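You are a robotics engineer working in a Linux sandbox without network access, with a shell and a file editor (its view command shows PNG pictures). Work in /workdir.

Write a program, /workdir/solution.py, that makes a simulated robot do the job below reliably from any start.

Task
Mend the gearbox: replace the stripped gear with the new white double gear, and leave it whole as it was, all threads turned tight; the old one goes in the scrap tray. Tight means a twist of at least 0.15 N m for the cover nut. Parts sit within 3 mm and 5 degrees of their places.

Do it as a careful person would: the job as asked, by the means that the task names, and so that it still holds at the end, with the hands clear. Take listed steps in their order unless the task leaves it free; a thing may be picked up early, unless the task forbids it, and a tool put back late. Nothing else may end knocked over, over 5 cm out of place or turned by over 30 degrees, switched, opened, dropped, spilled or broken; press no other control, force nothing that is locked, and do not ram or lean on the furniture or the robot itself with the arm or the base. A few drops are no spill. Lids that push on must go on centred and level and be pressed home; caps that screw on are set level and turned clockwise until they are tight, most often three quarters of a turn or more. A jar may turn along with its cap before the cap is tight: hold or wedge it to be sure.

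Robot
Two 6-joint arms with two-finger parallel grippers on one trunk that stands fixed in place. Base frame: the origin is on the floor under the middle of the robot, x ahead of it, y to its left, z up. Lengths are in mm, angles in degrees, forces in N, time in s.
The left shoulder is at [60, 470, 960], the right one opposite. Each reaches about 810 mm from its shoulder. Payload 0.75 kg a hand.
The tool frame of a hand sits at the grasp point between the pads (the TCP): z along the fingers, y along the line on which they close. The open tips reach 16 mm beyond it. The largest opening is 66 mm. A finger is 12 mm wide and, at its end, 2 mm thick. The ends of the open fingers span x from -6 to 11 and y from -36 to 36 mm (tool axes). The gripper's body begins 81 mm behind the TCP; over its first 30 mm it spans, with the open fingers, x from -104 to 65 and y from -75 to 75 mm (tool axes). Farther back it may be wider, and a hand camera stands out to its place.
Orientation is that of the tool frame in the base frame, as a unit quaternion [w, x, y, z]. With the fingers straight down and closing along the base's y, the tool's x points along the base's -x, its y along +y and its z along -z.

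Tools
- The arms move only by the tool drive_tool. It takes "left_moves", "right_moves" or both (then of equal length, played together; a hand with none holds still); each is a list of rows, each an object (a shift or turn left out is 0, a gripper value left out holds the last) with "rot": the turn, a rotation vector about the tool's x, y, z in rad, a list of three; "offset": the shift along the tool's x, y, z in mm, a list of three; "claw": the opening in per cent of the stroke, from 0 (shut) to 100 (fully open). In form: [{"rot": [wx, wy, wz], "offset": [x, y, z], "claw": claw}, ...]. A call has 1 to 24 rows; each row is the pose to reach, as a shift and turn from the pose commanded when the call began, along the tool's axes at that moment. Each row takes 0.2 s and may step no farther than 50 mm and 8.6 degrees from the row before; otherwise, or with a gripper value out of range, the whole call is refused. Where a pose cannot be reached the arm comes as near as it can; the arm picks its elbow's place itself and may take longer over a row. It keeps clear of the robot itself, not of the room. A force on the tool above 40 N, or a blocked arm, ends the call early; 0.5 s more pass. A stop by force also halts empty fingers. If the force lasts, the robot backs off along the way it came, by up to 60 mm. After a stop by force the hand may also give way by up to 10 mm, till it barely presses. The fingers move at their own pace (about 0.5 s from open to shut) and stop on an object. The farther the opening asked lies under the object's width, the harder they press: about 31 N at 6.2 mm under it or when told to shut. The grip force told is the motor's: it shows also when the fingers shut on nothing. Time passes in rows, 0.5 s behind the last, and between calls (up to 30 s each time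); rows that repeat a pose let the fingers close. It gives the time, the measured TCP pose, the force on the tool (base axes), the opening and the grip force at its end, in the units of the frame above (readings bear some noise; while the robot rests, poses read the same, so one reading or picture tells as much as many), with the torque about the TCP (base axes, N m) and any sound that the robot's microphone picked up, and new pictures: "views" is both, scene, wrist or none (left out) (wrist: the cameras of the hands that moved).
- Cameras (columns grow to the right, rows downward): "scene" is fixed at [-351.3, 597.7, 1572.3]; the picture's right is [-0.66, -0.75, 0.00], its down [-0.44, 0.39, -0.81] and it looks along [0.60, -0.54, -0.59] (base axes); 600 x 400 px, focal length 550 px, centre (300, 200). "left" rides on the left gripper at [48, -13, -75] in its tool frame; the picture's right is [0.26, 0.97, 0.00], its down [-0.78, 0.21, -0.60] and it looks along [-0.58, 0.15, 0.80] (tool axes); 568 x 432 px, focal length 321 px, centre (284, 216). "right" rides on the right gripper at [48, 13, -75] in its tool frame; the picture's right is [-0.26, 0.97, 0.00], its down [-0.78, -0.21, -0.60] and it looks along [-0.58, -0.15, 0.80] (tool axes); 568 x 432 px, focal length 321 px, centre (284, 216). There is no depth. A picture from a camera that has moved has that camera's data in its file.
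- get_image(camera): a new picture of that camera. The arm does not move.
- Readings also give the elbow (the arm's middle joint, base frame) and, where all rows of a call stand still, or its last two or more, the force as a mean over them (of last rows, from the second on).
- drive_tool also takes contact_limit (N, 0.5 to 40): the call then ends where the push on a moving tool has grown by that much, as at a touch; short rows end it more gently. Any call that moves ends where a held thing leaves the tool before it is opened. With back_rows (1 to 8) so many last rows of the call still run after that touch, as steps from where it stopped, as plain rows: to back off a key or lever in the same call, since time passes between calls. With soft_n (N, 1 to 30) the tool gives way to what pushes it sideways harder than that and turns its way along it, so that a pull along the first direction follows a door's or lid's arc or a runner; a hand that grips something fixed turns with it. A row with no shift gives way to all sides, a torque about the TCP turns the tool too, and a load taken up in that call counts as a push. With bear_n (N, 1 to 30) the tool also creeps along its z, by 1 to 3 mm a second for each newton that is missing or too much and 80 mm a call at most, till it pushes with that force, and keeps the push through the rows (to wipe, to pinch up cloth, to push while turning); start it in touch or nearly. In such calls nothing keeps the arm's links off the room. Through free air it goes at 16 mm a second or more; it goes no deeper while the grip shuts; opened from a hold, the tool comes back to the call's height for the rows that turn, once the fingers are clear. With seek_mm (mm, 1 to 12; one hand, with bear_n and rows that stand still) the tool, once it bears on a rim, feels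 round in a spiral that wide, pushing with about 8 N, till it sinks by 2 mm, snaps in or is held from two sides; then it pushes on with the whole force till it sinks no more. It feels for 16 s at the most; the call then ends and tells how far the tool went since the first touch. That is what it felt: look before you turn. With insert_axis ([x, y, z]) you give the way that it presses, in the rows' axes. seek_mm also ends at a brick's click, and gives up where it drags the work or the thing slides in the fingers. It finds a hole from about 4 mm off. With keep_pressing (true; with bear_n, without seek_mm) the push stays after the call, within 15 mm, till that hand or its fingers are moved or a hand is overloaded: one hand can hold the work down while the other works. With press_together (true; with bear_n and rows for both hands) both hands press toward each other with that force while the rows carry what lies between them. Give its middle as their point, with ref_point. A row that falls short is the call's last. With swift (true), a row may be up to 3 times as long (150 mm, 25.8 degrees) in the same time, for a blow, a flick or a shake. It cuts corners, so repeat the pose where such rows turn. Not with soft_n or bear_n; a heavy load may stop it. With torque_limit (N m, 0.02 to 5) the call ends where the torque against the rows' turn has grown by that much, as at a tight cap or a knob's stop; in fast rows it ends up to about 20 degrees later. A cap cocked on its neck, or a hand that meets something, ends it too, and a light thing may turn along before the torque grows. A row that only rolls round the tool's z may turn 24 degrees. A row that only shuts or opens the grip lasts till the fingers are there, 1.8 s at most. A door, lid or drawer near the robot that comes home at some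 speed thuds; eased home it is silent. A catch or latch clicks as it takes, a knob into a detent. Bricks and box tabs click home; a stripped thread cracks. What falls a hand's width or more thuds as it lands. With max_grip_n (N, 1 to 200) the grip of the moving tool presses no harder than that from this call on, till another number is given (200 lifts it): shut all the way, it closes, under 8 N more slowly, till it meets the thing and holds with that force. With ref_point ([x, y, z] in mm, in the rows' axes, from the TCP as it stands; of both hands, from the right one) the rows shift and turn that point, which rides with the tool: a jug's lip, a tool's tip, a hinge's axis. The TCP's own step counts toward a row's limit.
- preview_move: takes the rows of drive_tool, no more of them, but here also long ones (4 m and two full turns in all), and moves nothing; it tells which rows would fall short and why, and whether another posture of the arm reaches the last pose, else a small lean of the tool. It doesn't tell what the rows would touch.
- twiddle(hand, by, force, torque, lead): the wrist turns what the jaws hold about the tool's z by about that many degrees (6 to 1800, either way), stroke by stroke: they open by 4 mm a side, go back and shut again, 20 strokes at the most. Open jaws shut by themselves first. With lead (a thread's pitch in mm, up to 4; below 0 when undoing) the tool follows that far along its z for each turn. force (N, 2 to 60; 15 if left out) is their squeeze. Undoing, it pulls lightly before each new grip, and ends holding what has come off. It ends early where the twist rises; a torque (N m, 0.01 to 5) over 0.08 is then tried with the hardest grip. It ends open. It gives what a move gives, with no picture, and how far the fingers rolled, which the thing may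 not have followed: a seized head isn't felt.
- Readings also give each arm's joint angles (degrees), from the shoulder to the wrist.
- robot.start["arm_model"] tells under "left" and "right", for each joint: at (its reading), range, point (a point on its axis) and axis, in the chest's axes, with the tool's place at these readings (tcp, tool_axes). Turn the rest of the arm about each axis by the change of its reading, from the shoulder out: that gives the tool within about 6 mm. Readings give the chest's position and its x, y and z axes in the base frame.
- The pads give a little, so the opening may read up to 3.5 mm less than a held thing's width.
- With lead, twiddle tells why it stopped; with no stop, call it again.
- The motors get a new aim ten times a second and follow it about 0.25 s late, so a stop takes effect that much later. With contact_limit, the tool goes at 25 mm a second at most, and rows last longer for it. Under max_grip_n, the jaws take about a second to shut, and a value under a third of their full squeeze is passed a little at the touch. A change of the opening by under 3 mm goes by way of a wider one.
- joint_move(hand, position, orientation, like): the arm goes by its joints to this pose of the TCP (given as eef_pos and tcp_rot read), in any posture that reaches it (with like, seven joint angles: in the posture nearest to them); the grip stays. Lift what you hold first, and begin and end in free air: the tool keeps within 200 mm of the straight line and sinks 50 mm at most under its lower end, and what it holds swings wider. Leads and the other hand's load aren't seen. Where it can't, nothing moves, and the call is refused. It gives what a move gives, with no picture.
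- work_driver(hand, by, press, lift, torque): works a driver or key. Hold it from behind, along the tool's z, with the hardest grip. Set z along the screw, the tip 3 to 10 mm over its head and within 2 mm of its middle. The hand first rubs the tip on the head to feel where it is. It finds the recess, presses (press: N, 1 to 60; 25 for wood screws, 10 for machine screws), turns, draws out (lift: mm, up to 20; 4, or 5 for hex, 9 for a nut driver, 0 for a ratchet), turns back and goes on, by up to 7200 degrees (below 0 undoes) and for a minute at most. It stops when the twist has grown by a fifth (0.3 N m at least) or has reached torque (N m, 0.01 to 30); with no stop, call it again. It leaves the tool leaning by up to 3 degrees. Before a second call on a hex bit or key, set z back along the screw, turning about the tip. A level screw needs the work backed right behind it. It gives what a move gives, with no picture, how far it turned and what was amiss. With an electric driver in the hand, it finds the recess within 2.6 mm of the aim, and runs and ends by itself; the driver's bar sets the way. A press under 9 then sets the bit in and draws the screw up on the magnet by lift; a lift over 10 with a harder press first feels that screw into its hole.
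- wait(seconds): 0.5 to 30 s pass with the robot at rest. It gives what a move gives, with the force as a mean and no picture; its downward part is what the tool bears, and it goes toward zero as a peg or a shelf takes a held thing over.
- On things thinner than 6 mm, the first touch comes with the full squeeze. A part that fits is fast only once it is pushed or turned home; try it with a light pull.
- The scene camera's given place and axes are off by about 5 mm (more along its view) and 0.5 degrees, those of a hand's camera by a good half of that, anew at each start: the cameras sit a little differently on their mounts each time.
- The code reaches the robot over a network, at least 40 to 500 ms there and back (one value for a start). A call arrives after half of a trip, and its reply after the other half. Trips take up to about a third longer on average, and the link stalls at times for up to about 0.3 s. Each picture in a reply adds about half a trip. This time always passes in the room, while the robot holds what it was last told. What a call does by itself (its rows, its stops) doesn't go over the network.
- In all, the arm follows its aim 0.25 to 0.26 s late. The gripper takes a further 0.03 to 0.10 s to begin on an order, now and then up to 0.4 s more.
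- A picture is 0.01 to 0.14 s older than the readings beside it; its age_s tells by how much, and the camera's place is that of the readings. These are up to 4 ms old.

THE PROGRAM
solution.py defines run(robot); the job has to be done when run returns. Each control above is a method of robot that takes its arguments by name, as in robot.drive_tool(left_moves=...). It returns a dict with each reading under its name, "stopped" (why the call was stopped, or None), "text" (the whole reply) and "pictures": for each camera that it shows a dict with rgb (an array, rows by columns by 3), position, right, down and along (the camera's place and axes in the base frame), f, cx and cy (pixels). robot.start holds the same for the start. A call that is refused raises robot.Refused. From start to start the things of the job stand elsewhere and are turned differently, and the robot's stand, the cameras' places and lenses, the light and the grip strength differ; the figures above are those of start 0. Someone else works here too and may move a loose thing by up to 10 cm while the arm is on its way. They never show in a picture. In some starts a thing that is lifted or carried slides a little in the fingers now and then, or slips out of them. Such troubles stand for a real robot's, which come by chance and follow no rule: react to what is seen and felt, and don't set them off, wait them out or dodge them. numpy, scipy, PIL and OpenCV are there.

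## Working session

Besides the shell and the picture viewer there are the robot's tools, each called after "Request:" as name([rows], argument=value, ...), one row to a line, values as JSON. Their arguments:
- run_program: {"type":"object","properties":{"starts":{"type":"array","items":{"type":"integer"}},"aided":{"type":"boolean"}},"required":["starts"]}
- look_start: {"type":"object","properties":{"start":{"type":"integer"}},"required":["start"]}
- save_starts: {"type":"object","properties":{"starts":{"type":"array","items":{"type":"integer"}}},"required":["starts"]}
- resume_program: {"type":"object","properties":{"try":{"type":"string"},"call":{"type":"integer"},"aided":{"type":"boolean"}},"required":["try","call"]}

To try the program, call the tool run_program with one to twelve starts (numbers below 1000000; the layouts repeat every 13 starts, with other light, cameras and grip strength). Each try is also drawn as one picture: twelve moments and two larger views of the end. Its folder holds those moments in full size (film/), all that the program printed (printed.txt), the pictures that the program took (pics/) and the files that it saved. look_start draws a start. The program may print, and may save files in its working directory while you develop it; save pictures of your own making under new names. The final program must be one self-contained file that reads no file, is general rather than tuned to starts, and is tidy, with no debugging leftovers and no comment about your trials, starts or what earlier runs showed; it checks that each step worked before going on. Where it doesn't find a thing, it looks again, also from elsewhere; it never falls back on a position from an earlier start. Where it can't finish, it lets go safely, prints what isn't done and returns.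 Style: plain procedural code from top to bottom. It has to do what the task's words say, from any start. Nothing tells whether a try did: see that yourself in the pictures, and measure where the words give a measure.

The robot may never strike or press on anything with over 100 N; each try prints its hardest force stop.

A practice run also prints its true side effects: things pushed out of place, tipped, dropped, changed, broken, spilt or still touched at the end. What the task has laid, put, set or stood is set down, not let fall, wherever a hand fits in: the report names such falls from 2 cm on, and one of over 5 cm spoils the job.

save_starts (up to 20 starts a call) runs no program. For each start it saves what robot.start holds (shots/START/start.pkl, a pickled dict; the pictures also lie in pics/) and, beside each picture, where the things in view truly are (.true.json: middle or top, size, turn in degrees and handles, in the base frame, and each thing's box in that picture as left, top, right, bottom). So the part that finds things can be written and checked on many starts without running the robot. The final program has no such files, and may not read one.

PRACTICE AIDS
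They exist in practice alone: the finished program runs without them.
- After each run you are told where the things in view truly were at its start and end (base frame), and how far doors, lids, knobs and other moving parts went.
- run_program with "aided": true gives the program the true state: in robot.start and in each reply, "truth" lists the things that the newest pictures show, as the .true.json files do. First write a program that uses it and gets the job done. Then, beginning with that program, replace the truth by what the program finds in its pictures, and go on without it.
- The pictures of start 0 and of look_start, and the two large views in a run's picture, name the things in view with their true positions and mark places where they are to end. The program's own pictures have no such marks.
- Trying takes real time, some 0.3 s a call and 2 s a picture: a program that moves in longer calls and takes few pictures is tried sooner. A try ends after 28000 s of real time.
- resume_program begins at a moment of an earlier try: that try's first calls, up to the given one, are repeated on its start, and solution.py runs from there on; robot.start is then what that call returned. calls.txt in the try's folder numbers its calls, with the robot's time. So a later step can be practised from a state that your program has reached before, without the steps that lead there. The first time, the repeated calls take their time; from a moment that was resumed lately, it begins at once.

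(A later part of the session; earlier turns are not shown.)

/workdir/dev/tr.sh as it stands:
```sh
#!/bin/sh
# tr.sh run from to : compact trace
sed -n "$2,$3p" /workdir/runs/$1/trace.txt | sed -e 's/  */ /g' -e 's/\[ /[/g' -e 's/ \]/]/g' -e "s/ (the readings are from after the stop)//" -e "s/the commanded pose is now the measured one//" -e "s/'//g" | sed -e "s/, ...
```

```bash
cd /workdir; dev/tr.sh 031_start116 458 490 220; echo; dev/tr.sh 031_start125 560 630 200
```

```text
422 t=620 r lift<leave_nut [402.1 -15.5 867.2] off [-2.2 -2. -18.7] F [-0.5, 0.9, -3.2] 0.03 w 33.6 0.0 roll 0.4 
 #423 gearbox [387.9 56.4 765.] -77.8 [ri 0.75, ge 0.85] T(376 56 769 y-75 t0) 
 truth frame 376 56 769 y-75 t0; inion 364 99 772 y-76 t0; gear 374 62 783 y-130 t0; gear 384 25 789 y-9 t0; cover 376 56 806 y-75 t0; r nut 321 323 727 y-80 t0; r nut 395 -18 817 y-154 t0; gear 387 237 741 y-53 t0; tray
===== refit left nut
424 t=624 r travel<retire [271.1 -404.3 994.1] off [4.5 -3.6 4.8] F [-0.4, -0.8, 2.0] 0.04 w 33.6 0.1 roll 19.4 
425 t=627 l travel<come_down [335.7 316.5 797.7] off [5.9 -3.1 9.] F [0.7, -0.4, 2.1] -0.02 w 32.8 0.0 roll 5.8 
 #426 left nut [327.2 319.9 717.7] -29.0 [le 0.78] T(321 323 727 y-80 t0) 
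427 t=628 l lower<come_down [329.2 317.5 758.6] off [5.3 -3.9 7.5] F [1.1, 0.4, 2.4] -0.02 w 32.8 0.1 roll 7.8 
 #428 left nut [327.7 320.6 717.8] -29.0 [le 0.70] T(321 323 727 y-80 t0) 
429 t=630 l lower<come_down [326.5 319.2 737.4] off [1.6 -3.8 6.6] F [-2.2, 0.8, 2.4] -0.05 w 32.8 0.0 roll 8.4 
430 t=631 l relax<come_down [326.7 319.2 736.9] off [-2.8 -1.4 -0.8] F [-1.8, 1.2, -1.9] 0.02 w 32.8 0.2 roll 8.4 
 #431 left nut [327.5 320.5 717.9] -29.0 [le 0.71] T(321 323 727 y-80 t0) 
432 t=632 l nudge<settle [329.2 318.4 737.4] off [-3.7 -1.9 -0.1] F [-1.0, 0.4, -2.1] 0.0 w 32.8 0.1 roll 8.2 
 settled True [3.3 -0.2 1.4] -> [0.8 0.6 0.9] slant 0.1 swing 0.2
433 t=633 l set_claw<shut_on [332.7 317.4 737.5] off [-0.2 -2.9 -0.] F [2.0, -1.1, -0.3] -0.01 w 20.4 33.1 roll 7.8 
434 t=635 l lift<pick_up [336.6 315.4 772.8] off [-1.9 -1.9 -3.8] F [2.2, -1.4, -4.3] 0.02 w 20.4 33.0 roll 7.0 
436 t=638 l travel<come_down [376. 133.5 887.3] off [1.7 -1.4 9.8] F [0.7, -0.1, 1.6] -0.04 w 20.4 32.8 roll -57.0 
438 t=641 l lift<expect [375.4 133.1 918.3] off [-1.3 0.8 -12.3] F [0.6, 0.8, -4.0] -0.02 w 20.4 32.8 roll -57.1 
439 t=644 l travel<view_from_above [459. 167.4 974.8] off [0.1 -1.5 9.7] F [-0.1, -0.8, 2.9] -0.02 w 20.4 33.2 roll 15.8 
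 #440 gearbox [386.7 50. 764.7] -73.7 [ge 0.25, ge 0.15] T(376 56 769 y-75 t0) grip [4.3 0.3 21.4] rel [-20.4 101. 144.2] tilt [-0.3 0.3] H(451 173 962 y-99 t0)
!!!!! Once more: the gearbox is not where it was []
441 t=647 l travel<come_down [371.6 123.7 886.8] off [2.4 -1.3 10.8] F [1.1, 0.5, 2.3] -0.02 w 20.4 32.8 roll -56.9 
 #442 gearbox [386.7 55.8 764.5] -72.5 [le 0.79, ge 0.75] T(376 56 769 y-75 t0) grip [4.2 0.4 21.5] rel [5.8 2.2 56.3] tilt [0.4 -0.1] H(361 123 874 y-37 t1)
443 t=649 l lower<come_down [366.3 127.4 860.9] off [0.8 -2.6 10.2] F [0.2, -0.6, 3.2] 0.0 w 20.4 34.0 roll -57.0 
 #444 gearbox [386.6 56.4 764.9] -72.2 [le 0.80, ge 0.78] T(376 56 769 y-75 t0) grip [4.2 0.3 21.4] rel [1.3 -1.6 30.1] tilt [-0. 0.2] H(356 127 848 y-37 t1)
445 t=650 l lower<come_down [369.1 128.5 843.6] off [2.4 -3.3 10.] F [0.5, -0.3, 2.5] -0.02 w 20.4 33.0 roll -56.7 
446 t=651 l relax<come_down [368.2 130. 839.8] off [-0.3 0.3 -4.2] F [3.6, -4.5, -0.5] -0.01 w 20.4 32.8 roll -56.7 
 #447 gearbox [386.8 56.6 765.8] -72.2 [le 0.82, ge 0.71] T(376 56 769 y-75 t0) grip [4.1 0.3 21.5] rel [-0.6 0.8 8.1] tilt [0.1 0.2] H(357 129 828 y-37 t1)
448 t=653 l lift<lower [366.9 130.9 866.9] off [-3.1 2.8 -12.8] F [0.5, -0.3, -4.4] -0.02 w 20.4 32.9 roll -56.7 
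449 t=654 l lower<settle [368.1 130.1 843.9] off [3. -2.5 9.2] F [-0.1, -1.2, 1.7] -0.03 w 20.4 33.3 roll -56.9 
450 t=655 l relax<settle [367.6 129.8 843.1] off [0.6 -0.7 -2.] F [-1.1, 1.4, -1.7] -0.01 w 20.4 33.2 roll -56.9 
 settled True [-0.6 -0.7 4.9] -> [-0. -0.5 1.6] slant 0.3 swing -0.3
451 t=656 l poise<start_thread [366.7 129.9 841.6] off [1.7 -2.8 7.6] F [-1.4, 0.7, 2.0] 0.01 w 20.4 32.6 roll -56.9 

516 t=728 l tighten<refit [405.1 34.9 837.7] off [-0.4 1.5 -4.1] F [-1.2, 1.5, 0.5] 0.04 w 20.8 31.0 roll 164.7 
517 t=732 l new_grip<tighten [405.2 34.4 838.9] off [-0.3 1. -2.9] F [3.2, -3.3, 0.8] 0.01 w 32.7 0.0 roll -163.2 
 #518 gearbox [432.2 -37. 767.2] -69.6 [ge 0.59, ge 0.59] T(425 -37 769 y-75 t0) 
519 t=733 l sink<settle [404.4 35.1 833.] off [1.2 -1.1 6.9] F [-7.3, 9.3, 0.1] 0.02 w 32.7 0.1 roll -163.8 
520 t=734 l relax<sink [405.2 34.7 833.] off [0.2 0.7 -5.6] F [2.7, -2.8, -0.2] -0.01 w 32.7 0.0 roll -163.9 
521 t=735 l lift<lower [405.3 34.9 858.9] off [-1.7 3.4 -20.] F [-1.2, -0.2, -2.9] 0.01 w 32.7 0.0 roll -164.0 
522 t=737 l lower<settle [403.1 34.6 839.6] off [1.1 -1.5 10.6] F [1.1, -1.3, 2.4] 0.0 w 32.7 0.0 roll -162.8 
523 t=738 l relax<settle [402.8 34.5 839.3] off [-1. 0.6 -2.2] F [0.0, -0.2, 0.7] -0.03 w 32.7 0.1 roll -162.8 
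524 t=739 l sink<settle [401.7 35.9 832.7] off [0.1 -0.8 6.6] F [-7.0, 8.6, -0.7] 0.0 w 32.7 0.0 roll -162.8 
525 t=740 l relax<sink [402.9 34.7 835.4] off [-0.5 0.3 -3.2] F [-5.8, 6.7, -1.5] 0.0 w 32.7 0.0 roll -162.8 
526 t=740 l nudge<settle [403.4 34.7 835.9] off [-1.9 0.5 -2.5] F [-4.1, 4.6, -1.1] 0.0 w 32.7 0.1 roll -162.8 
527 t=741 l nudge<settle [405.6 34.8 835.7] off [-1.1 0.8 -2.6] F [-0.9, 1.6, -0.8] 0.01 w 32.7 0.1 roll -162.8 
 settled True [-0.4 0.1 -2.9] -> [-0.8 -0.3 0.3] slant 0.7 swing 0.6
528 t=742 l set_claw<shut_on [405.2 34.3 835.7] off [-1.5 0.3 -2.6] F [4.2, -4.2, 3.7] -0.06 w 20.8 31.0 roll -163.2 
529 t=746 l tighten<refit [405.2 34.7 835.1] off [-1.5 0.7 -3.2] F [-4.1, 3.2, -0.2] 0.01 w 20.8 30.7 roll 166.2 
530 t=750 l new_grip<tighten [407. 33.2 837.8] off [0.3 -0.8 -0.5] F [3.5, -4.7, 1.2] 0.02 w 32.7 0.0 roll -163.5 
 #531 gearbox [431.4 -37. 767.] -69.8 [le 0.72, ge 0.65] T(425 -37 769 y-75 t0) 
532 t=751 l sink<settle [406.8 33.6 837.5] off [1.4 -2. 8.3] F [-3.7, 4.5, 1.2] 0.03 w 32.7 0.2 roll -164.1 
533 t=752 l sink<settle [406.9 33.5 835.3] off [1.8 -2.4 8.] F [0.9, -1.5, 1.5] 0.04 w 32.7 0.1 roll -164.1 
534 t=753 l relax<sink [406.2 34.1 835.] off [-0.7 0.4 -4.9] F [4.4, -5.3, -0.4] -0.02 w 32.7 0.0 roll -164.1 
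535 t=754 l nudge<settle [405.7 34.7 834.5] off [0.8 0.7 -5.6] F [1.7, -1.3, -1.5] 0.0 w 32.7 0.0 roll -164.1 
536 t=754 l nudge<settle [403.5 34.4 834.6] off [0.1 0.6 -5.6] F [2.8, -2.9, -1.9] 0.01 w 32.7 0.0 roll -164.1 
 settled True [-2.8 1.3 -2.6] -> [0.7 0.1 0.6] slant 0.4 swing -0.8
537 t=756 l set_claw<shut_on [404. 35.2 834.8] off [0.6 1.4 -5.4] F [3.1, -2.7, 0.0] -0.03 w 20.8 31.3 roll -164.1 
538 t=759 l tighten<refit [402.1 34.8 834.4] off [-1.3 1. -5.8] F [2.4, -3.8, -0.2] 0.01 w 20.8 30.3 roll 165.4 
539 t=763 l new_grip<tighten [402.4 34. 836.] off [-1. 0.2 -4.2] F [-1.7, 2.7, -1.1] 0.02 w 32.7 0.1 roll -164.2 
 #540 gearbox [429.6 -36.8 767.3] -69.0 [le 0.73, ge 0.68] T(423 -37 769 y-74 t0) 
541 t=764 l nudge<settle [402.3 34.2 836.2] off [0. 0.1 -4.1] F [1.4, -2.0, -1.7] -0.01 w 32.7 0.1 roll -164.5 
 settled True [-1.1 0.3 -1.1] -> [-1. 0.1 -1.3] slant 0.6 swing -0.1
542 t=765 l set_claw<shut_on [402.1 34. 836.2] off [-0.2 -0.1 -4.1] F [-0.4, -0.9, 0.5] 0.02 w 20.5 30.8 roll -164.5 
543 t=770 l tighten<refit [401.8 34.9 836.] off [-0.5 0.8 -4.3] F [3.2, -3.6, 0.5] 0.0 w 20.5 30.8 roll 164.8 
544 t=774 l new_grip<tighten [400.7 35.1 835.2] off [-1.6 1. -5.1] F [-3.2, 4.4, -1.4] -0.02 w 33.3 0.0 roll -164.1 
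 #545 gearbox [429. -36. 767.5] -68.8 [le 0.73, ge 0.69] T(422 -36 769 y-73 t0) 
546 t=776 l set_claw<shut_on [401.1 35.2 836.1] off [-1.2 1.1 -4.2] F [-1.9, 2.7, 0.3] 0.01 w 20.5 30.5 roll -164.2 
547 t=777 l tighten<refit [401.9 35.8 836.] off [0. 0. 0.] F [-2.2, 3.3, 0.9] -0.19 w 20.5 31.0 roll -126.3 stopped in row 5 (left hand): the torque grew by the amount asked 
548 t=778 l new_grip<pull_tight [401.9 35.7 836.1] off [0. -0.1 0.1] F [-1.4, 2.5, -0.5] 0.03 w 33.3 0.0 roll -127.6 
 #549 gearbox [429.3 -34.8 766.5] -69.0 [ge 0.57, ge 0.56] T(423 -36 769 y-74 t0) 
550 t=780 l sink<settle [402. 35.5 836.] off [1.6 -2.1 9.9] F [0.4, -1.5, 2.1] -0.02 w 33.3 0.1 roll -127.6 
551 t=780 l sink<settle [400.7 37.1 831.4] off [0.6 -0.9 7.3] F [-8.1, 8.1, -0.9] 0.01 w 33.3 0.0 roll -127.6 
552 t=781 l relax<sink [400.9 36.6 830.5] off [-1.1 0.9 -6.1] F [3.6, -5.1, -0.6] -0.03 w 33.3 0.1 roll -127.6 
553 t=783 l lift<lower [400.9 36.7 857.3] off [-3. 3.4 -18.6] F [-0.5, -0.6, -4.1] 0.0 w 33.3 0.1 roll -127.7 
554 t=784 l lower<settle [402. 37.3 838.4] off [0.9 -3.2 12.1] F [0.8, -2.3, 2.0] -0.01 w 33.3 0.0 roll -128.9 
555 t=785 l relax<settle [401.4 37.6 836.8] off [-1.5 -0.6 -1.9] F [2.9, -4.2, -0.4] -0.03 w 33.3 0.1 roll -128.9 
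556 t=786 l sink<settle [400.4 39. 829.9] off [-0. -2.3 7.8] F [-4.1, 3.0, 2.0] 0.03 w 33.3 0.1 roll -128.9 
557 t=787 l relax<sink [400.6 39.3 828.8] off [-1.7 0.3 -5.7] F [3.4, -4.4, -0.3] -0.05 w 33.3 0.1 roll -128.9 
558 t=789 l lift<lower [400.3 39.3 855.2] off [-3.9 2.7 -20.1] F [0.1, 0.6, -4.0] 0.02 w 33.3 0.0 roll -128.9 
559 t=790 l lower<settle [401.3 38.7 835.6] off [0.1 -3.4 9.8] F [-3.5, 3.4, 0.3] 0.03 w 33.3 0.0 roll -127.7 
560 t=791 l relax<settle [401.8 38.8 834.4] off [-1.3 -1.1 -3.8] F [2.4, -3.3, -0.4] 0.02 w 33.3 0.0 roll -127.5 
 settled True [0.3 3.3 -2.6] -> [0.4 0.2 -0.9] slant 0.2 swing 0.0
561 t=792 l set_claw<shut_on [402. 38.7 834.6] off [-1.1 -1.2 -3.6] F [-2.8, 2.7, -0.9] 0.06 w 20.5 30.9 roll -127.5 
562 t=793 l press<pull_tight [402.2 38.7 834.5] off [2.1 -4.8 15.6] F [3.5, -3.9, 15.6] -0.01 w 20.5 31.3 roll -127.5 
563 t=794 l pull_tight<tighten [402.1 38.7 834.3] off [0. 0. 0.] F [-2.1, 2.3, 0.3] -0.21 w 20.5 31.4 roll -125.6 stopped in row 3 (left hand): the torque grew by the amount asked 
564 t=796 l pull_tight<tighten [402.9 39.4 834.5] off [0.8 0.7 0.2] F [0.7, -0.2, 0.7] 0.36 w 20.8 31.3 roll -110.0 
565 t=797 l relax<leave_nut [402.9 39.4 834.5] off [0.4 1.2 -2.6] F [-4.4, 5.9, -0.6] 0.29 w 20.8 30.9 roll -109.5 
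566 t=799 l leave_nut<tighten [401.5 39.9 833.1] off [-1. 1.7 -4.] F [0.1, 0.4, -0.5] -0.01 w 32.7 0.1 roll 0.3 
567 t=801 l lift<leave_nut [403.3 38.9 866.2] off [-1. 3. -19.6] F [-0.1, -0.2, -4.6] 0.0 w 32.7 0.0 roll 0.6 
 #568 gearbox [429.6 -33.7 768.2] -69.4 [le 0.75, ge 0.66] T(423 -35 769 y-74 t0) 
 truth frame 423 -35 769 y-74 t0; inion 410 7 772 y-66 t0; gear 421 -30 783 y-65 t0; gear 431 -66 789 y-92 t0; cover 423 -35 806 y-74 t180; r nut 401 37 817 y-71 t0; r nut 444 -108 817 y-146 t0; gear 
===== slide_back
 truth frame 423 -35 769 y-74 t0; inion 410 7 772 y-66 t0; gear 421 -30 783 y-65 t0; gear 431 -66 789 y-92 t0; cover 423 -35 806 y-74 t180; r nut 401 37 817 y-71 t0; r nut 444 -108 817 y-146 t0; gear 
===== withdraw left
569 t=805 l travel<retire [262.8 400.4 997.1] off [-7.1 -2.5 7.] F [2.0, 0.1, 1.5] 0.0 w 32.7 0.1 roll -12.0 
 truth frame 423 -35 769 y-74 t0; inion 410 7 772 y-66 t0; gear 421 -30 783 y-65 t0; gear 431 -66 789 y-92 t0; cover 423 -35 806 y-74 t180; r nut 401 37 817 y-71 t0; r nut 444 -108 817 y-146 t0; gear 
===== withdraw right
 truth frame 423 -35 769 y-74 t0; inion 410 7 772 y-66 t0; gear 421 -30 783 y-65 t0; gear 431 -66 789 y-92 t0; cover 423 -35 806 y-74 t180; r nut 401 37 817 y-71 t0; r nut 444 -108 817 y-146 t0; gear 
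```

View /workdir/runs/031_start125/film.png

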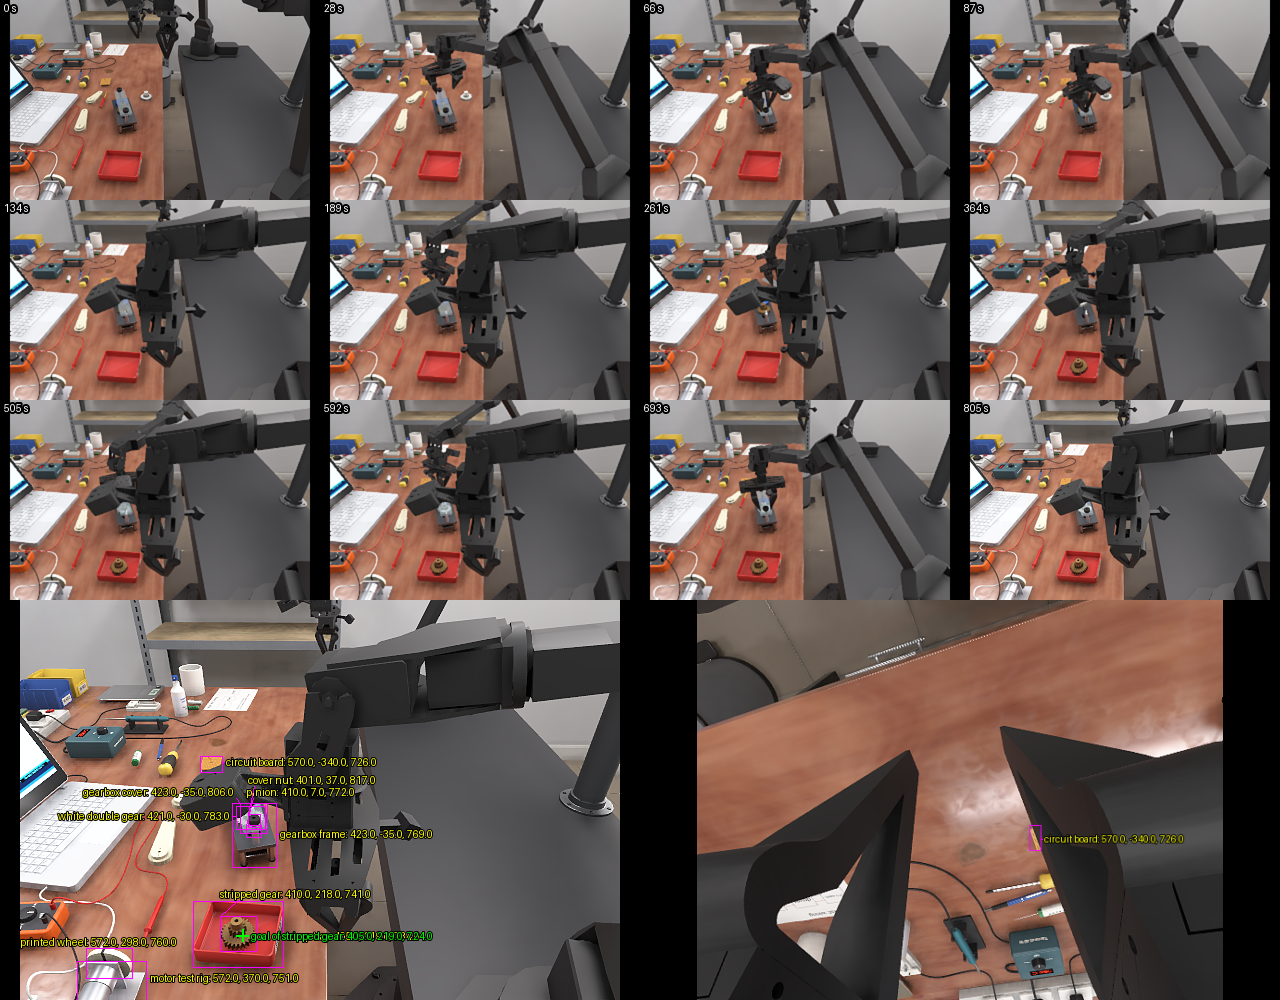

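```bash
cd /workdir; dev/tr.sh 031_start125 328 396 230
```

```text
 #301 gearbox [429.5 -34.2 764.4] -69.2 [ge 0.82] T(427 -35 769 y-72 t0) 
 truth frame 427 -35 769 y-72 t0; inion 414 7 772 y-66 t0; gear 425 -29 783 y-64 t0; gear 437 -65 789 y-89 t0; cover 413 -328 724 y139 t0; r nut 337 142 727 y-105 t0; r nut 415 -220 727 y-103 t0; gear 410 218 741 y-52 t0; tray 405
===== refit cover
302 t=438 r regain_aim<travel [449.7 -60.9 836.1] off [0. 0. 0.] F [1.3, 1.2, -0.2] 0.0 w 32.7 0.2 roll 23.6 stopped in row 2 (right hand): the force on the tool changed by as much as was asked; the commanded pose now lies on the 
303 t=442 r travel<come_down [424.9 -328.4 794.7] off [3.1 2.9 8.9] F [1.4, -0.5, 2.3] 0.01 w 65.7 0.0 roll 57.5 
 #304 cover [419.2 -329.4 717.6] 141.3 [co 0.93] T(413 -328 724 y139 t0) 
305 t=443 r lower<come_down [422.8 -328.8 760.1] off [4.4 5.4 7.9] F [1.3, 0.8, 2.9] 0.05 w 65.7 0.1 roll 57.6 
 #306 cover [419.1 -329.3 717.3] 141.2 [co 0.92] T(413 -328 724 y139 t0) 
307 t=444 r lower<come_down [419.4 -332.5 735.9] off [2.4 4.1 4.9] F [-2.8, 0.8, 2.6] -0.01 w 65.7 0.0 roll 56.7 
308 t=445 r relax<come_down [419.8 -332.9 735.7] off [-2. 1.8 -4.] F [0.7, 0.0, -2.0] 0.01 w 65.7 0.1 roll 56.9 
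 #309 cover [419. -329.1 717.] 141.2 [co 0.91] T(413 -328 724 y139 t0) 
310 t=447 r lift<lower [426. -330.7 767.6] off [-1.1 1.9 -7.4] F [3.9, 2.4, -3.7] -0.01 w 65.7 0.0 roll 56.6 
311 t=448 r lower<settle [422.3 -332.3 741.2] off [3.4 2.8 7.6] F [-0.4, -0.7, 3.5] -0.01 w 65.7 0.0 roll 57.4 
312 t=449 r relax<settle [423.3 -331.7 741.1] off [-0.3 1.6 -1.3] F [1.6, -0.7, -1.2] 0.02 w 65.7 0.1 roll 57.8 
313 t=450 r sink<settle [422.6 -331.2 738.2] off [4.8 4.4 6.6] F [0.8, -0.5, 2.0] -0.04 w 65.7 0.0 roll 57.2 
314 t=451 r relax<sink [422.1 -331.2 738.1] off [-0.5 2.5 -2.3] F [2.0, 1.3, -0.7] -0.01 w 65.7 0.1 roll 57.1 
 settled True [1.5 1.9 2.9] -> [-0.8 0.2 0.5] slant 0.4 swing -0.2
315 t=452 r sink<pick_up [420. -332. 733.9] off [4.9 4.6 7.1] F [-1.6, -1.1, 6.4] 0.0 w 65.7 0.0 roll 57.0 
316 t=453 r relax<sink [420.1 -332. 734.1] off [-0.1 2.6 -1.9] F [1.5, 1.0, 0.4] 0.04 w 65.7 0.1 roll 57.0 
317 t=454 r set_claw<shut_on [420.1 -331.9 734.1] off [-0.1 2.7 -1.9] F [2.7, 1.2, -0.1] 0.01 w 42.9 30.2 roll 57.0 
318 t=456 r lift<pick_up [422.8 -331. 767.] off [-3.1 1.4 -9.9] F [3.7, 2.2, -5.5] -0.03 w 42.9 31.2 roll 57.9 
!!!!! Once more: the cover slipped out of the hand [co 0.87]
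----- recover cover [423.1 -102.1 720.]
321 t=463 r lift<recover [424.2 -101. 958.8] off [-0.3 -2.4 -3.4] F [-0.3, 0.7, -4.5] 0.0 w 0.0 24.0 roll -34.0 
322 t=465 r travel<view_from_above [390.9 -136. 939.3] off [0.7 -1.2 15.9] F [2.8, 2.9, 1.5] 0.02 w 65.3 0.1 roll -0.4 
 #323 cover [360.5 -138.4 719.] -50.1 [co 0.33, co 0.28] T(356 -138 724 y-53 t180) 
 fitted [blue gear, white gear] {left nut: 6.0, right nut: 6.0} None
 truth frame 427 -35 769 y-72 t0; inion 414 7 772 y-66 t0; gear 425 -29 783 y-64 t0; gear 437 -65 789 y-91 t0; cover 356 -138 724 y-53 t180; r nut 337 142 727 y-105 t0; r nut 415 -220 727 y-103 t0; gear 410 218 741 y-52 t0; tray 4
324 t=469 r travel<come_down [365. -132.7 801.6] off [7.2 2.2 21.9] F [0.5, 1.7, 2.4] -0.02 w 65.3 0.2 roll -83.0 
 #325 cover [361. -135.8 718.1] -50.6 [co 0.86] T(356 -138 724 y-53 t180) 
326 t=471 r lower<come_down [360. -131. 761.3] off [8.1 4.7 21.6] F [1.3, 0.0, 2.1] 0.03 w 65.3 0.0 roll -82.6 
 #327 cover [360.9 -135.7 718.1] -50.8 [co 0.90] T(356 -138 724 y-53 t180) 
328 t=472 r lower<come_down [357.7 -131.4 739.3] off [6.9 6.7 21.2] F [0.6, 1.2, 2.7] 0.08 w 65.3 0.0 roll -82.2 
329 t=473 r relax<come_down [357.6 -131.5 739.1] off [3.3 2.5 10.8] F [-1.4, -1.3, -1.3] -0.05 w 65.3 0.0 roll -82.2 
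 #330 cover [361.1 -135.6 718.5] -50.9 [co 0.91] T(356 -138 724 y-53 t180) 
331 t=474 r nudge<settle [359.5 -133.2 739.3] off [3.6 2.6 11.1] F [-2.1, -3.0, -0.4] -0.01 w 65.3 0.1 roll -81.7 
 settled True [1.6 -1.8 0.9] -> [-0.3 -0.1 0.7] slant 0.6 swing -0.1
332 t=475 r sink<pick_up [358.6 -134.8 735.5] off [7.9 7.1 22.1] F [-4.3, -6.7, 9.1] -0.07 w 65.3 0.0 roll -81.5 
333 t=476 r relax<sink [358.8 -134.8 735.7] off [4.2 2.5 11.3] F [-3.1, -3.2, 2.3] -0.03 w 65.0 0.0 roll -81.5 
334 t=477 r set_claw<shut_on [359. -134.7 735.8] off [4.4 2.6 11.4] F [-0.9, -1.8, 0.3] -0.05 w 42.9 30.3 roll -81.5 
335 t=479 r lift<pick_up [360.6 -132.5 766.7] off [1.8 -0.1 -0.4] F [2.6, 3.6, -4.6] 0.01 w 42.9 30.9 roll -81.4 
337 t=482 r travel<come_down [426.8 -38.8 885.7] off [4.6 0.9 25.5] F [1.5, 1.1, 1.6] -0.01 w 42.9 31.1 roll -61.2 
 #338 gearbox [431.1 -32.8 764.8] -68.9 [co 0.88, ge 0.80] T(427 -35 769 y-72 t0) grip [1.2 -0.2 17.6] rel [5.5 -6.2 66.7] tilt [0.4 -0.1] yaw -0.2 H(424 -41 873 y-73 t179)
339 t=483 r lower<come_down [430.1 -33.8 853.6] off [3.9 -1.4 21.2] F [-8.2, -9.4, -1.0] 0.01 w 42.9 31.2 roll -61.2 
 #340 gearbox [431.4 -32.9 764.5] -69.0 [co 0.82, ge 0.79] T(427 -35 769 y-72 t0) grip [1.2 -0.2 17.7] rel [1.9 -2. 35.] tilt [-0.8 -0.4] yaw -0.2 H(427 -37 841 y-73 t178)
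341 t=484 r lower<come_down [433.7 -29. 839.7] off [6.6 1.1 21.2] F [2.9, 2.5, 1.1] -0.02 w 42.9 30.9 roll -61.4 
342 t=485 r relax<come_down [433.5 -29.1 837.7] off [4.5 -1.3 6.2] F [7.4, 9.1, -0.7] 0.0 w 42.9 31.0 roll -61.4 
 #343 gearbox [432. -33.2 764.6] -69.1 [co 0.86, ge 0.76] T(427 -35 769 y-72 t0) grip [1.2 -0.2 17.7] rel [-2. 2.7 18.9] tilt [0.1 0.1] yaw 0.0 H(430 -32 825 y-72 t179)
344 t=486 r nudge<settle [430.8 -31.6 834.8] off [3.6 -1. 3.2] F [-0.1, 0.2, -2.3] 0.0 w 42.9 31.1 roll -61.4 
345 t=488 r lift<lower [429.9 -33.3 861.3] off [1.2 -4.5 -8.] F [-0.1, 0.4, -4.5] 0.05 w 42.9 30.9 roll -61.3 
346 t=490 r lower<settle [430.9 -31. 840.3] off [5.8 2. 21.7] F [2.5, 2.8, 1.1] 0.02 w 42.9 30.7 roll -61.3 
347 t=490 r relax<settle [430.8 -30.9 842.1] off [3.8 -0.2 10.5] F [-4.1, -4.4, -2.5] -0.02 w 42.9 31.3 roll -61.3 
348 t=491 r nudge<settle [431.3 -30.7 841.8] off [3.4 1. 10.3] F [5.0, 6.6, 0.0] 0.01 w 42.9 31.1 roll -61.3 
349 t=492 r nudge<settle [432.3 -31.8 841.5] off [4. 1.2 10.] F [5.4, 5.7, 0.4] -0.01 w 42.9 31.1 roll -61.3 
 settled True [-1.8 -2.8 2.1] -> [-0.6 -0.1 -1.7] slant 0.7 swing -0.1
350 t=493 r poise<work_home [430.8 -33.7 836.1] off [4.2 1.3 16.3] F [3.4, 4.3, 0.5] 0.01 w 42.9 31.1 roll -61.3 
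351 t=496 r press_on<work_home [431.6 -32. 833.8] off [5. 3. 25.8] F [-8.1, -7.3, 6.8] 0.09 w 42.9 30.8 roll -61.5 
 #352 gearbox [431.4 -33.1 764.] -69.2 [co 0.85, ge 0.75] T(427 -35 769 y-72 t0) grip [1.2 -0.2 17.5] rel [0.5 0.6 15.7] tilt [0.5 0.1] yaw 0.3 H(429 -35 822 y-72 t180)
353 t=505 r press_on<work_home [429.4 -32.5 821.2] off [0. 0. 0.] F [-7.0, -7.7, -1.2] 0.01 w 42.9 30.8 roll -61.0 stopped in row 3 (right hand): it sank and bears again, or is held from two sides [the right tool went since the fi
 #354 gearbox [431.3 -32.8 764.6] -69.2 [co 0.81, ge 0.68] T(428 -35 769 y-72 t0) grip [1.3 -0.2 17.4] rel [0.4 -1.5 2.7] tilt [0.8 0.5] yaw -0.1 H(427 -35 809 y-72 t180)
355 t=509 r press_on<work_home [430.5 -31.3 818.1] off [1.1 1.2 25.8] F [0.2, 0.0, 8.0] 0.01 w 42.9 31.1 roll -60.9 
 #356 gearbox [431.5 -32.7 764.4] -69.0 [co 0.83, ge 0.66] T(428 -35 769 y-72 t0) grip [1.3 -0.2 17.4] rel [-0.4 -0.1 -0.2] tilt [1.2 0.5] yaw -0.5 H(428 -34 806 y-73 t179)
357 t=510 r relax<let_go [430.6 -31.4 818.3] off [-1.8 -2.5 8.9] F [1.4, 1.7, 0.1] 0.04 w 42.9 30.9 roll -60.9 
358 t=511 r set_claw<let_go [430.5 -31.3 818.4] off [-1.9 -2.4 9.] F [3.1, 3.1, -1.2] 0.0 w 65.7 0.1 roll -60.9 
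359 t=513 r lift<let_go [432.3 -29.3 856.6] off [-2.5 -3.4 -3.9] F [0.3, -0.5, -3.2] 0.01 w 65.7 0.1 roll -60.9 
 #360 gearbox [432.1 -32.7 764.8] -69.3 [ge 0.74] T(428 -35 769 y-72 t0) 
 truth frame 428 -35 769 y-72 t0; inion 414 7 772 y-66 t0; gear 426 -29 783 y-64 t0; gear 437 -65 789 y-91 t0; cover 428 -34 806 y-73 t180; r nut 337 142 727 y-105 t0; gear 410 218 741 y-52 t0; tray 405 219 734 y-95 t0
===== refit right nut
361 t=514 r regain_aim<travel [432.1 -29. 856.3] off [0. 0. 0.] F [4.9, 6.6, 2.6] 0.01 w 65.7 0.0 roll -60.9 stopped in row 2 (right hand): the force on the tool changed by as much as was asked; the commanded pose now lies on the 
```

```bash
cd /workdir; cat dev/models.py dev/find.py; cat dev/trace.py
```

```text
# ---------------------------------------------------------------- the parts
# Gearbox frame: origin in the middle of the plate's top, x toward the blue gear's end, z up.
# Loose parts have their origin in the middle of their underside.

PLATE = TABLE + 45.0
STUD_X, MIDDLE_X, BLUE_X, PINION_X = 76.0, -6.0, 32.0, -44.0
COVER_TOP, HUB_TOP, SHAFT_TOP, STUD_TOP = 44.5, 35.6, 42.0, 53.0
SEATS = {"left nut": (-STUD_X, COVER_TOP), "right nut": (STUD_X, COVER_TOP), "cover": (0.0, COVER_TOP - 8),
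         "blue gear": (BLUE_X, 11.6), "stripped gear": (MIDDLE_X, 0.6), "white gear": (MIDDLE_X, 0.6)}
HEIGHTS = {"nut": 14.1, "cover": 8.0, "blue gear": 24.0, "stripped gear": 35.0, "white gear": 35.0, "tray": 28.0}


def kind(name):
    return "nut" if name.endswith("nut") else name


def nut_edges(eye, x=0.0, z=0.0):
    return np.vstack([cylinder(eye, x, 0, 10.45, z + 3.9, z + 14.1, DARK, BRIGHT, 16),
                      circle(x, 0, z + 14.1, 3.1, DARK, 10)])


def gear_edges(eye, height):
    tooth = np.array([[25.2, -1.55, 10], [27.0, -0.95, 10], [27.9, 0, 10], [27.0, 0.95, 10], [25.2, 1.55, 10]])
    ways = np.array([[0.98, 0.2, 0], [0.9, 0.43, 0], [0, 1, 0], [-0.9, 0.43, 0], [-0.98, 0.2, 0]])
    wheel = np.vstack([edges(apply(spin(a), tooth), apply(spin(a), ways), ANY) for a in np.arange(26) * 360 / 26])
    solids = [(0, 0, 9.5, 10, height)] + [(0, 0, 13.5, 10, 22)] * (height > 30)
    return np.vstack([unhidden(wheel, eye, solids), circle(0, 0, height, 8.9, ANY, 36),
                      circle(0, 0, height, 3.3, DARK, 20)])


def outline(eye, top, bottom):
    """The outline of a flat body, given its upper and lower rim: the lower one where that faces the eye."""
    near = [((eye - rim[:, :3]) * np.cross(rim[:, 3:6], [0, 0, 1])).sum(1) > 0 for rim in (top, bottom)]
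    return np.vstack([top[~near[0]], bottom[near[1]]])


def cover_outline(eye, z):
    return outline(eye, rectangle(88, 22, z + 8, 8, ANY), rectangle(88, 22, z, 8, ANY))


def cover_edges(eye):
    holes = [circle(x, 0, 8, 3.4, ANY, 12) for x in (-STUD_X, MIDDLE_X, BLUE_X, STUD_X)]
    return np.vstack([cover_outline(eye, 0)] + holes)


def box_edges(eye):
    fitted = STATE["fitted"]
    model = [rectangle(88.2, 36.1, 0, 4, GREY)]
    solids = [(PINION_X, 0, 14, 1, 13)]
    for name in ("left nut", "right nut"):
        x = SEATS[name][0]
        solids.append((x, 0, 5.5, 0, 36))
        if name in fitted:
            z = COVER_TOP + STATE["slack"][name]
            model.append(nut_edges(eye, x, z))
            solids.append((x, 0, 9.9, z + 4.5, z + 13.5))
        else:
            model.append(pin_edges(eye, x, COVER_TOP if "cover" in fitted else 38, STUD_TOP - 1.5))
    if "cover" in fitted:
        model.append(cover_outline(eye, COVER_TOP - 8))
    for x, names in ((MIDDLE_X, {"stripped gear", "white gear"}), (BLUE_X, {"blue gear"})):
        if names & fitted:
            z = SEATS[min(names)][1]
            solids.append((x, 0, 28, z, z + 10))
        if "cover" not in fitted:
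            model.append(pin_edges(eye, x, HUB_TOP if names & fitted else 14, SHAFT_TOP - 1.2))
            model += [circle(x, 0, HUB_TOP, 8.9, ANY)] * len(names & fitted)
    return unhidden(np.vstack(model), eye, solids)


def pin_edges(eye, x, bottom, top):
    return cylinder(eye, x, 0, 3.0, bottom, top, ANY, ANY, 6)


def part_edges(name, eye):
    if name == "gearbox":
        return box_edges(eye)
    if name == "tray":
        return outline(eye, rectangle(47.6, 57.6, 28, 8, RED), rectangle(47, 57, 0, 8, RED))
    if name == "cover":
        return cover_edges(eye)
    return nut_edges(eye) if kind(name) == "nut" else gear_edges(eye, HEIGHTS[name])


def finger_edges(width):
    corners = np.array([[11.66, 8.75, 0], [8.31, 2.23, 16], [9, 0, 16], [-1.4, 0, 16], [-6, 0, 0]]) + [0, width / 2, 0]
    return np.vstack([line(*(corners * [1, side, 1])[[a, b][::side]], DARK, 1.0)
                      for side in (1, -1) for a, b in ((0, 1), (2, 3), (3, 4))])


# ---------------------------------------------------------------- finding things in a picture

def ramp(value, low, high):
    return np.clip((value - low) / (high - low), 0, 1)


def colour_map(view, colour):
    """How much each pixel has that colour, from 0 to 1."""
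    logs = np.log(view["rgb"] + 12)
    warm, yellow, light = logs[..., 0] - logs[..., 1], logs[..., 1] - logs[..., 2], logs.mean(2)
    wood = ramp(warm, 0.16, 0.24) * ramp(warm, 0.68, 0.58) * ramp(warm - yellow, -0.02, 0.05)
    light = light - np.average(light, weights=wood + 1e-6)
    return {"wood": wood, "deep wood": wood * (warm > 0.75 * np.average(warm, weights=wood + 1e-6)),
            "grey": ramp(warm, 0.22, 0.08), "pale": ramp(warm, 0.4, 0.1),
            "white": ramp(warm, 0.22, 0.08) * ramp(light, -0.1, 0.3) * ramp(warm + yellow, -0.45, -0.25),
            "dark": ramp(warm, 0.45, 0.25) * ramp(light, -0.15, -0.6),
            "red": ramp(warm, 0.45, 0.7) * ramp(yellow, 0.45, 0.3), "blue": ramp(warm + yellow, 0.0, -0.3),
            "brass": ramp(yellow - warm, 0.0, 0.15)}[colour]


def from_above(view, image, xs, ys, z):
    """The image as it falls on the level z, and where that is in view."""
    pixels = project(view, np.dstack([*np.meshgrid(xs, ys, indexing="ij"), np.full((len(xs), len(ys)), z)]))
    return sample(image, pixels), sample(view["free"], pixels) > 0.9


def ring(x, radius, count):
    return circle(x, 0, 0, radius, ANY, count)[:, :2]


def grid(us, vs):
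    return np.array([(u, v) for u in us for v in vs], float)


def template(name):
    """The colours of a thing as (colour, height, weight, points), and the turns at which to try them."""
    if name == "gearbox":
        us = np.linspace(-80, 80, 9)
        around = np.vstack([grid(us, (-46, 46)), grid((-98, 98), (-24, 0, 24))])
        patches = [("grey", PLATE, 1.0, grid(us, (-29, 29))), ("grey", PLATE, -0.7, around)]
        for part in STATE["fitted"] & {"left nut", "right nut"}:
            patches.append(("dark", PLATE + 56, 0.3, ring(SEATS[part][0], 6, 4)))
        if "blue gear" in STATE["fitted"]:
            patches.append(("blue", PLATE + 22, 0.5, ring(BLUE_X, 18, 8)))
        if "cover" not in STATE["fitted"]:
            patches.append(("dark", PLATE + 10, 0.15, ring(PINION_X, 8, 4)))
        return patches, np.arange(-180, 180, 6)
    if name == "tray":
        around = np.vstack([grid((-64, 64), (-40, 0, 40)), grid((-30, 0, 30), (-74, 74))])
        inside = grid((-40, -14, 14, 40), (-50, -17, 17, 50))
        return [("red", TABLE + 20, 1.0, inside), ("red", TABLE + 20, -0.8, around)], np.arange(-90, 90, 10)
    if name == "cover":
        us = np.linspace(-81, 81, 10)
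        around = np.vstack([grid(us, (-29, 29)), grid((-95, 95), (-14, -5, 5, 14))])
        inside = np.vstack([grid(us, (-15, 15)), grid((-81, 81), (-12, -4, 4, 12))])
        return [("pale", TABLE + 4, 1.0, inside), ("pale", TABLE + 4, -1.0, around)], np.arange(-90, 90, 5)
    if kind(name) == "nut":
        return [("dark", TABLE + 9, 1.0, ring(0, 6, 8)), ("dark", TABLE + 9, -1.0, ring(0, 21, 12))], [0]
    colour = {"white gear": "white", "blue gear": "blue", "stripped gear": "brass"}[name]
    return [(colour, TABLE + 10, 1.0, ring(0, 20, 16)), (colour, TABLE + 8, -1.0, ring(0, 35, 20))], [0]


def candidates(view, name, centre, within, count):
    """The places near the centre that have the thing's colours, best first, as (score, pose)."""
    cell, border = (3.0, 40) if within > 200 else (2.0, 56)
    half = int(within / cell)
    xs, ys = (c + cell * np.arange(-half - border, half + border + 1) for c in centre[:2])
    patches, yaws = template(name)
    scores = np.zeros((len(yaws), 2 * half + 1, 2 * half + 1), np.float32)
    for colour, z, weight, points in patches:
        value, seen = from_above(view, colour_map(view, colour), xs, ys, z)
        layer = (gaussian_filter((value - 0.5) * seen, 2.0 / cell) * weight / len(points)).astype(np.float32)
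        for score, yaw in zip(scores, yaws):
            for i, j in np.rint(points @ spin(yaw)[:2, :2].T / cell).astype(int) + border:
                score += layer[i:i + 2 * half + 1, j:j + 2 * half + 1]
    peaks, found = scores.max(0), []
    for _ in range(count):
        i, j = np.unravel_index(peaks.argmax(), peaks.shape)
        place = shift(xs[i + border], ys[j + border], PLATE if name == "gearbox" else TABLE)
        found.append((float(peaks[i, j]), place @ spin(yaws[scores[:, i, j].argmax()])))
        cv2.circle(peaks, (int(j), int(i)), int(20 / cell), -9.0, -1)
    return found


def has_its_colour(view, name, T):
    colour, z, _, points = template(name)[0][0]
    pixels = project(view, apply(T, np.insert(points, 2, z - TABLE, axis=1)))
    return np.average(sample(colour_map(view, colour), pixels), weights=sample(view["free"], pixels) + 1e-6) > 0.4


def hide_part(view, name, T):
    """Masks what a held part hides. The milky cover does so only at its rim and holes, and dims the rest."""
    height = HEIGHTS[kind(name)]
    if name == "cover":
        cv2.fillConvexPoly(view["haze"], hull_of(view, apply(T, rectangle(88, 22, 4, 0, ANY)[:, :3])), 2.5)
        for us, vs in (((-88, 88), (22,)), ((-88, 88), (-22,)), ((88,), (-22, 22)), ((-88,), (-22, 22))):
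            hide(view, apply(T, [(u, v, z) for u in us for v in vs for z in (0, height)]), 3)
        solids = [(x, 3.4, height) for x in (-STUD_X, MIDDLE_X, BLUE_X, STUD_X)]
    else:
        solids = [(0, 11, height)] if kind(name) == "nut" else [(0, 28, 10), (0, 10, height)]
    for x, radius, top in solids:
        hide(view, apply(T, np.vstack([circle(x, 0, z, radius, ANY)[:, :3] for z in (0, top)])), 3)


def fit_thing(view, name, T, spread):
    """The pose of a thing near T and how well it shows there, from 0 to 1."""
    turn_doubt = 7 if "gear" in name.split() else 0.1 if kind(name) == "nut" else spread[3]
    T, share, count = fit(view, T, lambda eye: part_edges(name, eye),
                          (spread[0], spread[0], spread[1], spread[2], spread[2], turn_doubt))
    return T, share * min(1.0, count / (30 if kind(name) == "nut" else 50))


def best(fits):
    return max(fits, key=lambda item: item[1])


def locate(view, name, centre, within, least=0.62, tilt=0.5):
    """Searches a picture for a thing. Returns (merit, pose), or None."""
    found = []
    for score, guess in candidates(view, name, centre, within, 4):
        if score < (0.4 if name == "tray" else 0.15):
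            continue
        if name in ("gearbox", "cover") and name in STATE["where"]:
            guess = guess @ spin(180 * (abs(wrap(heading(guess) - heading(STATE["where"][name]))) > 90))
        guesses = [guess, guess @ spin(90)] if name == "tray" else [guess]
        T, share = best(fit_thing(view, name, P, (5 if name == "tray" else 3, 4, tilt, 3)) for P in guesses)
        twins = [P for other, P in STATE["where"].items() if other != name and kind(other) == kind(name)]
        if share > least and all(apart(T, P) > 15 for P in twins):
            found.append((score + share, T))
    return max(found, key=lambda item: item[0], default=None)


# ---- dev tracing
import pickle, copy, re
np.set_printoptions(precision=1, suppress=True, linewidth=220)
LOG = []
SHOWN = ('gearbox frame', 'cover nut', 'gearbox cover', 'blue gear', 'stripped gear', 'white double gear', 'scrap tray', 'pinion')
def say(*a):
    with open('trace.txt', 'a') as f: print(*a, file=f)
def snapshot(): return copy.deepcopy({k: v for k, v in STATE.items() if k not in ('robot', 'last_fit', 'reply', 'views', 'map')})
class Tracer:
    def __init__(s, robot): s.r = robot; s.start = robot.start; s.Refused = robot.Refused; s.n = 0; s.truth = robot.start.get('truth')
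    def __getattr__(s, name):
        def call(**kw):
            r = getattr(s.r, name)(**kw); s.n += 1
            if r.get('truth'): s.truth = r['truth']
            LOG.append((s.n, name, kw, r, snapshot(), STATE.get('reply') if name == 'get_image' else None))
            return r
        return call
def dump():
    with open('log.pkl', 'wb') as f: pickle.dump((STATE['robot'].start, LOG), f)
_send = send
def send(hand, rows, **options):
    why = _send(hand, rows, **options); r = STATE['reply']; T = read_pose(r, hand); e = unstep(T @ inv(STATE[hand]['aim']))
    extra = [l for l in r['text'].split('\n') if not l.startswith(('time_s', 'left_', 'right_', 'chest', 'pictures', 'stopped')) and 'joints allow' not in l]
    import sys
    fr = sys._getframe(1); names = []
    while fr and len(names) < 3:
        if fr.f_code.co_name not in ('follow', 'descend'): names.append(fr.f_code.co_name)
        fr = fr.f_back
    say('%3d t=%.0f %s %s' % (STATE['robot'].n, r['time_s'], hand[0], '<'.join(names[:2])), tool(hand)[:3, 3], 'off', T[:3, 3] - STATE[hand]['aim'][:3, 3], 'F', r[hand + '_wrist_force'], r[hand + '_torque'][2], 'w', r[hand + '_width'], r[hand + '_grasp_force'], 'roll', roll(hand), (why or '').replace('; the commanded pose is now the measured one', ''), extra or '')
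    return why
def things(name): return [t for t in STATE['robot'].truth or [] if t['name'] == name and 'centre' in t]
def seen(*names):
    say('      truth', '; '.join('%s %d %d %d y%d t%d' % (t['name'][-5:], *t['centre'], t['yaw'], t['tilt']) for t in STATE['robot'].truth or [] if t['name'] in (names or SHOWN) and 'centre' in t))
TN = {'gearbox': 'gearbox frame', 'white gear': 'white double gear', 'cover': 'gearbox cover', 'tray': 'scrap tray', 'left nut': 'cover nut', 'right nut': 'cover nut'}
def near_truth(name, P, tag):
    ts = sorted(things(TN.get(name, name)), key=lambda t: np.hypot(*(np.array(t['centre'][:2]) - P[:2, 3])))
    return ' '.join('%s(%d %d %d y%d t%d)' % (tag, *t['centre'], t['yaw'], t['tilt']) for t in ts[:1])
def _wrap_sight():
    global record, fit_thing, run, attempt, print, calibrate, new_grip, settle
    _record, _fit, _run, _attempt, _print, _calibrate, _settle = record, fit_thing, run, attempt, print, calibrate, settle
    def fit_thing(view, name, T, spread):
        r = _fit(view, name, T, spread); STATE.setdefault('shares', []).append('%s %.2f' % (name[:2], r[1]))
        import sys
        if sys._getframe(1).f_code.co_name in ('new_grip', 'take_off') or sys._getframe(3).f_code.co_name == 'calibrate' and spread == LOOSE:
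            d = inv(T) @ r[0]
            say('    #%d' % STATE['robot'].n, sys._getframe(1).f_code.co_name, name, 'd', d[:3, 3], 'tilt', np.degrees(np.cross([0, 0, 1], r[0][:3, 2]))[:2], 'in tool', (inv(view['tool']) @ r[0])[:3, 3], 'slack %.1f' % STATE['slack'].get(name, 0), STATE.pop('shares', [])[-2:], near_truth(name, T, 'T'), near_truth('gearbox', T, 'B') if name != 'gearbox' else '')
        return r
    def record(name, T, view):
        _record(name, T, view); P = STATE['where'][name]; held = ''
        for hand in HANDS:
            n = STATE[hand]['holds']
            if n:
                H = held_pose(hand); held = 'grip %s' % STATE[hand]['grip'][:3, 3]
                if name == 'gearbox':
                    rel = inv(seat(n, SEATS[n][1])) @ H; held += ' rel %s tilt %s' % (rel[:3, 3], np.degrees(np.cross([0, 0, 1], rel[:3, 2]))[:2]) + (' yaw %.1f' % heading(rel) if n == 'cover' else '')
                held += ' ' + near_truth(n, H, 'H')
        say('    #%d' % STATE['robot'].n, name, P[:3, 3], '%.1f' % heading(P), STATE.pop('shares', [])[-2:], near_truth(name, P, 'T'), held)
    def calibrate(hand):
        _calibrate(hand); say('  calibrated', hand, np.degrees(STATE[hand]['lean']), STATE[hand]['offset'])
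    def settle(hand, goal, *a):
        before = goal[:3, 3] - tool(hand)[:3, 3]; n = STATE['robot'].n; r = _settle(hand, goal, *a)
        if STATE['robot'].n > n: say('      settled', r, before, '->', goal[:3, 3] - tool(hand)[:3, 3], 'slant %.1f swing %.1f' % (np.degrees(np.linalg.norm(np.cross(goal[:3, 2], tool(hand)[:3, 2]))), wrap(facing(goal) - facing(tool(hand)))))
        return r
    global recover
    _recover = recover
    def recover(hand):
        say('----- recover', STATE[hand]['lost'][0], STATE[hand]['lost'][1][:3, 3])
        try: _recover(hand)
        finally: say('      fitted', sorted(STATE['fitted']), STATE['slack'], STATE.get('shares')); seen()
    def attempt(action, *a):
        say('=====', action.__name__, *a); r = _attempt(action, *a); seen(); return r
    def print(*a, **k):
        if not k: say('!!!!!', *a, STATE.pop('shares', [])[-6:])
        _print(*a, **k)
    def run(robot):
        try: _run(Tracer(robot))
        finally: dump()
_wrap_sight()
```

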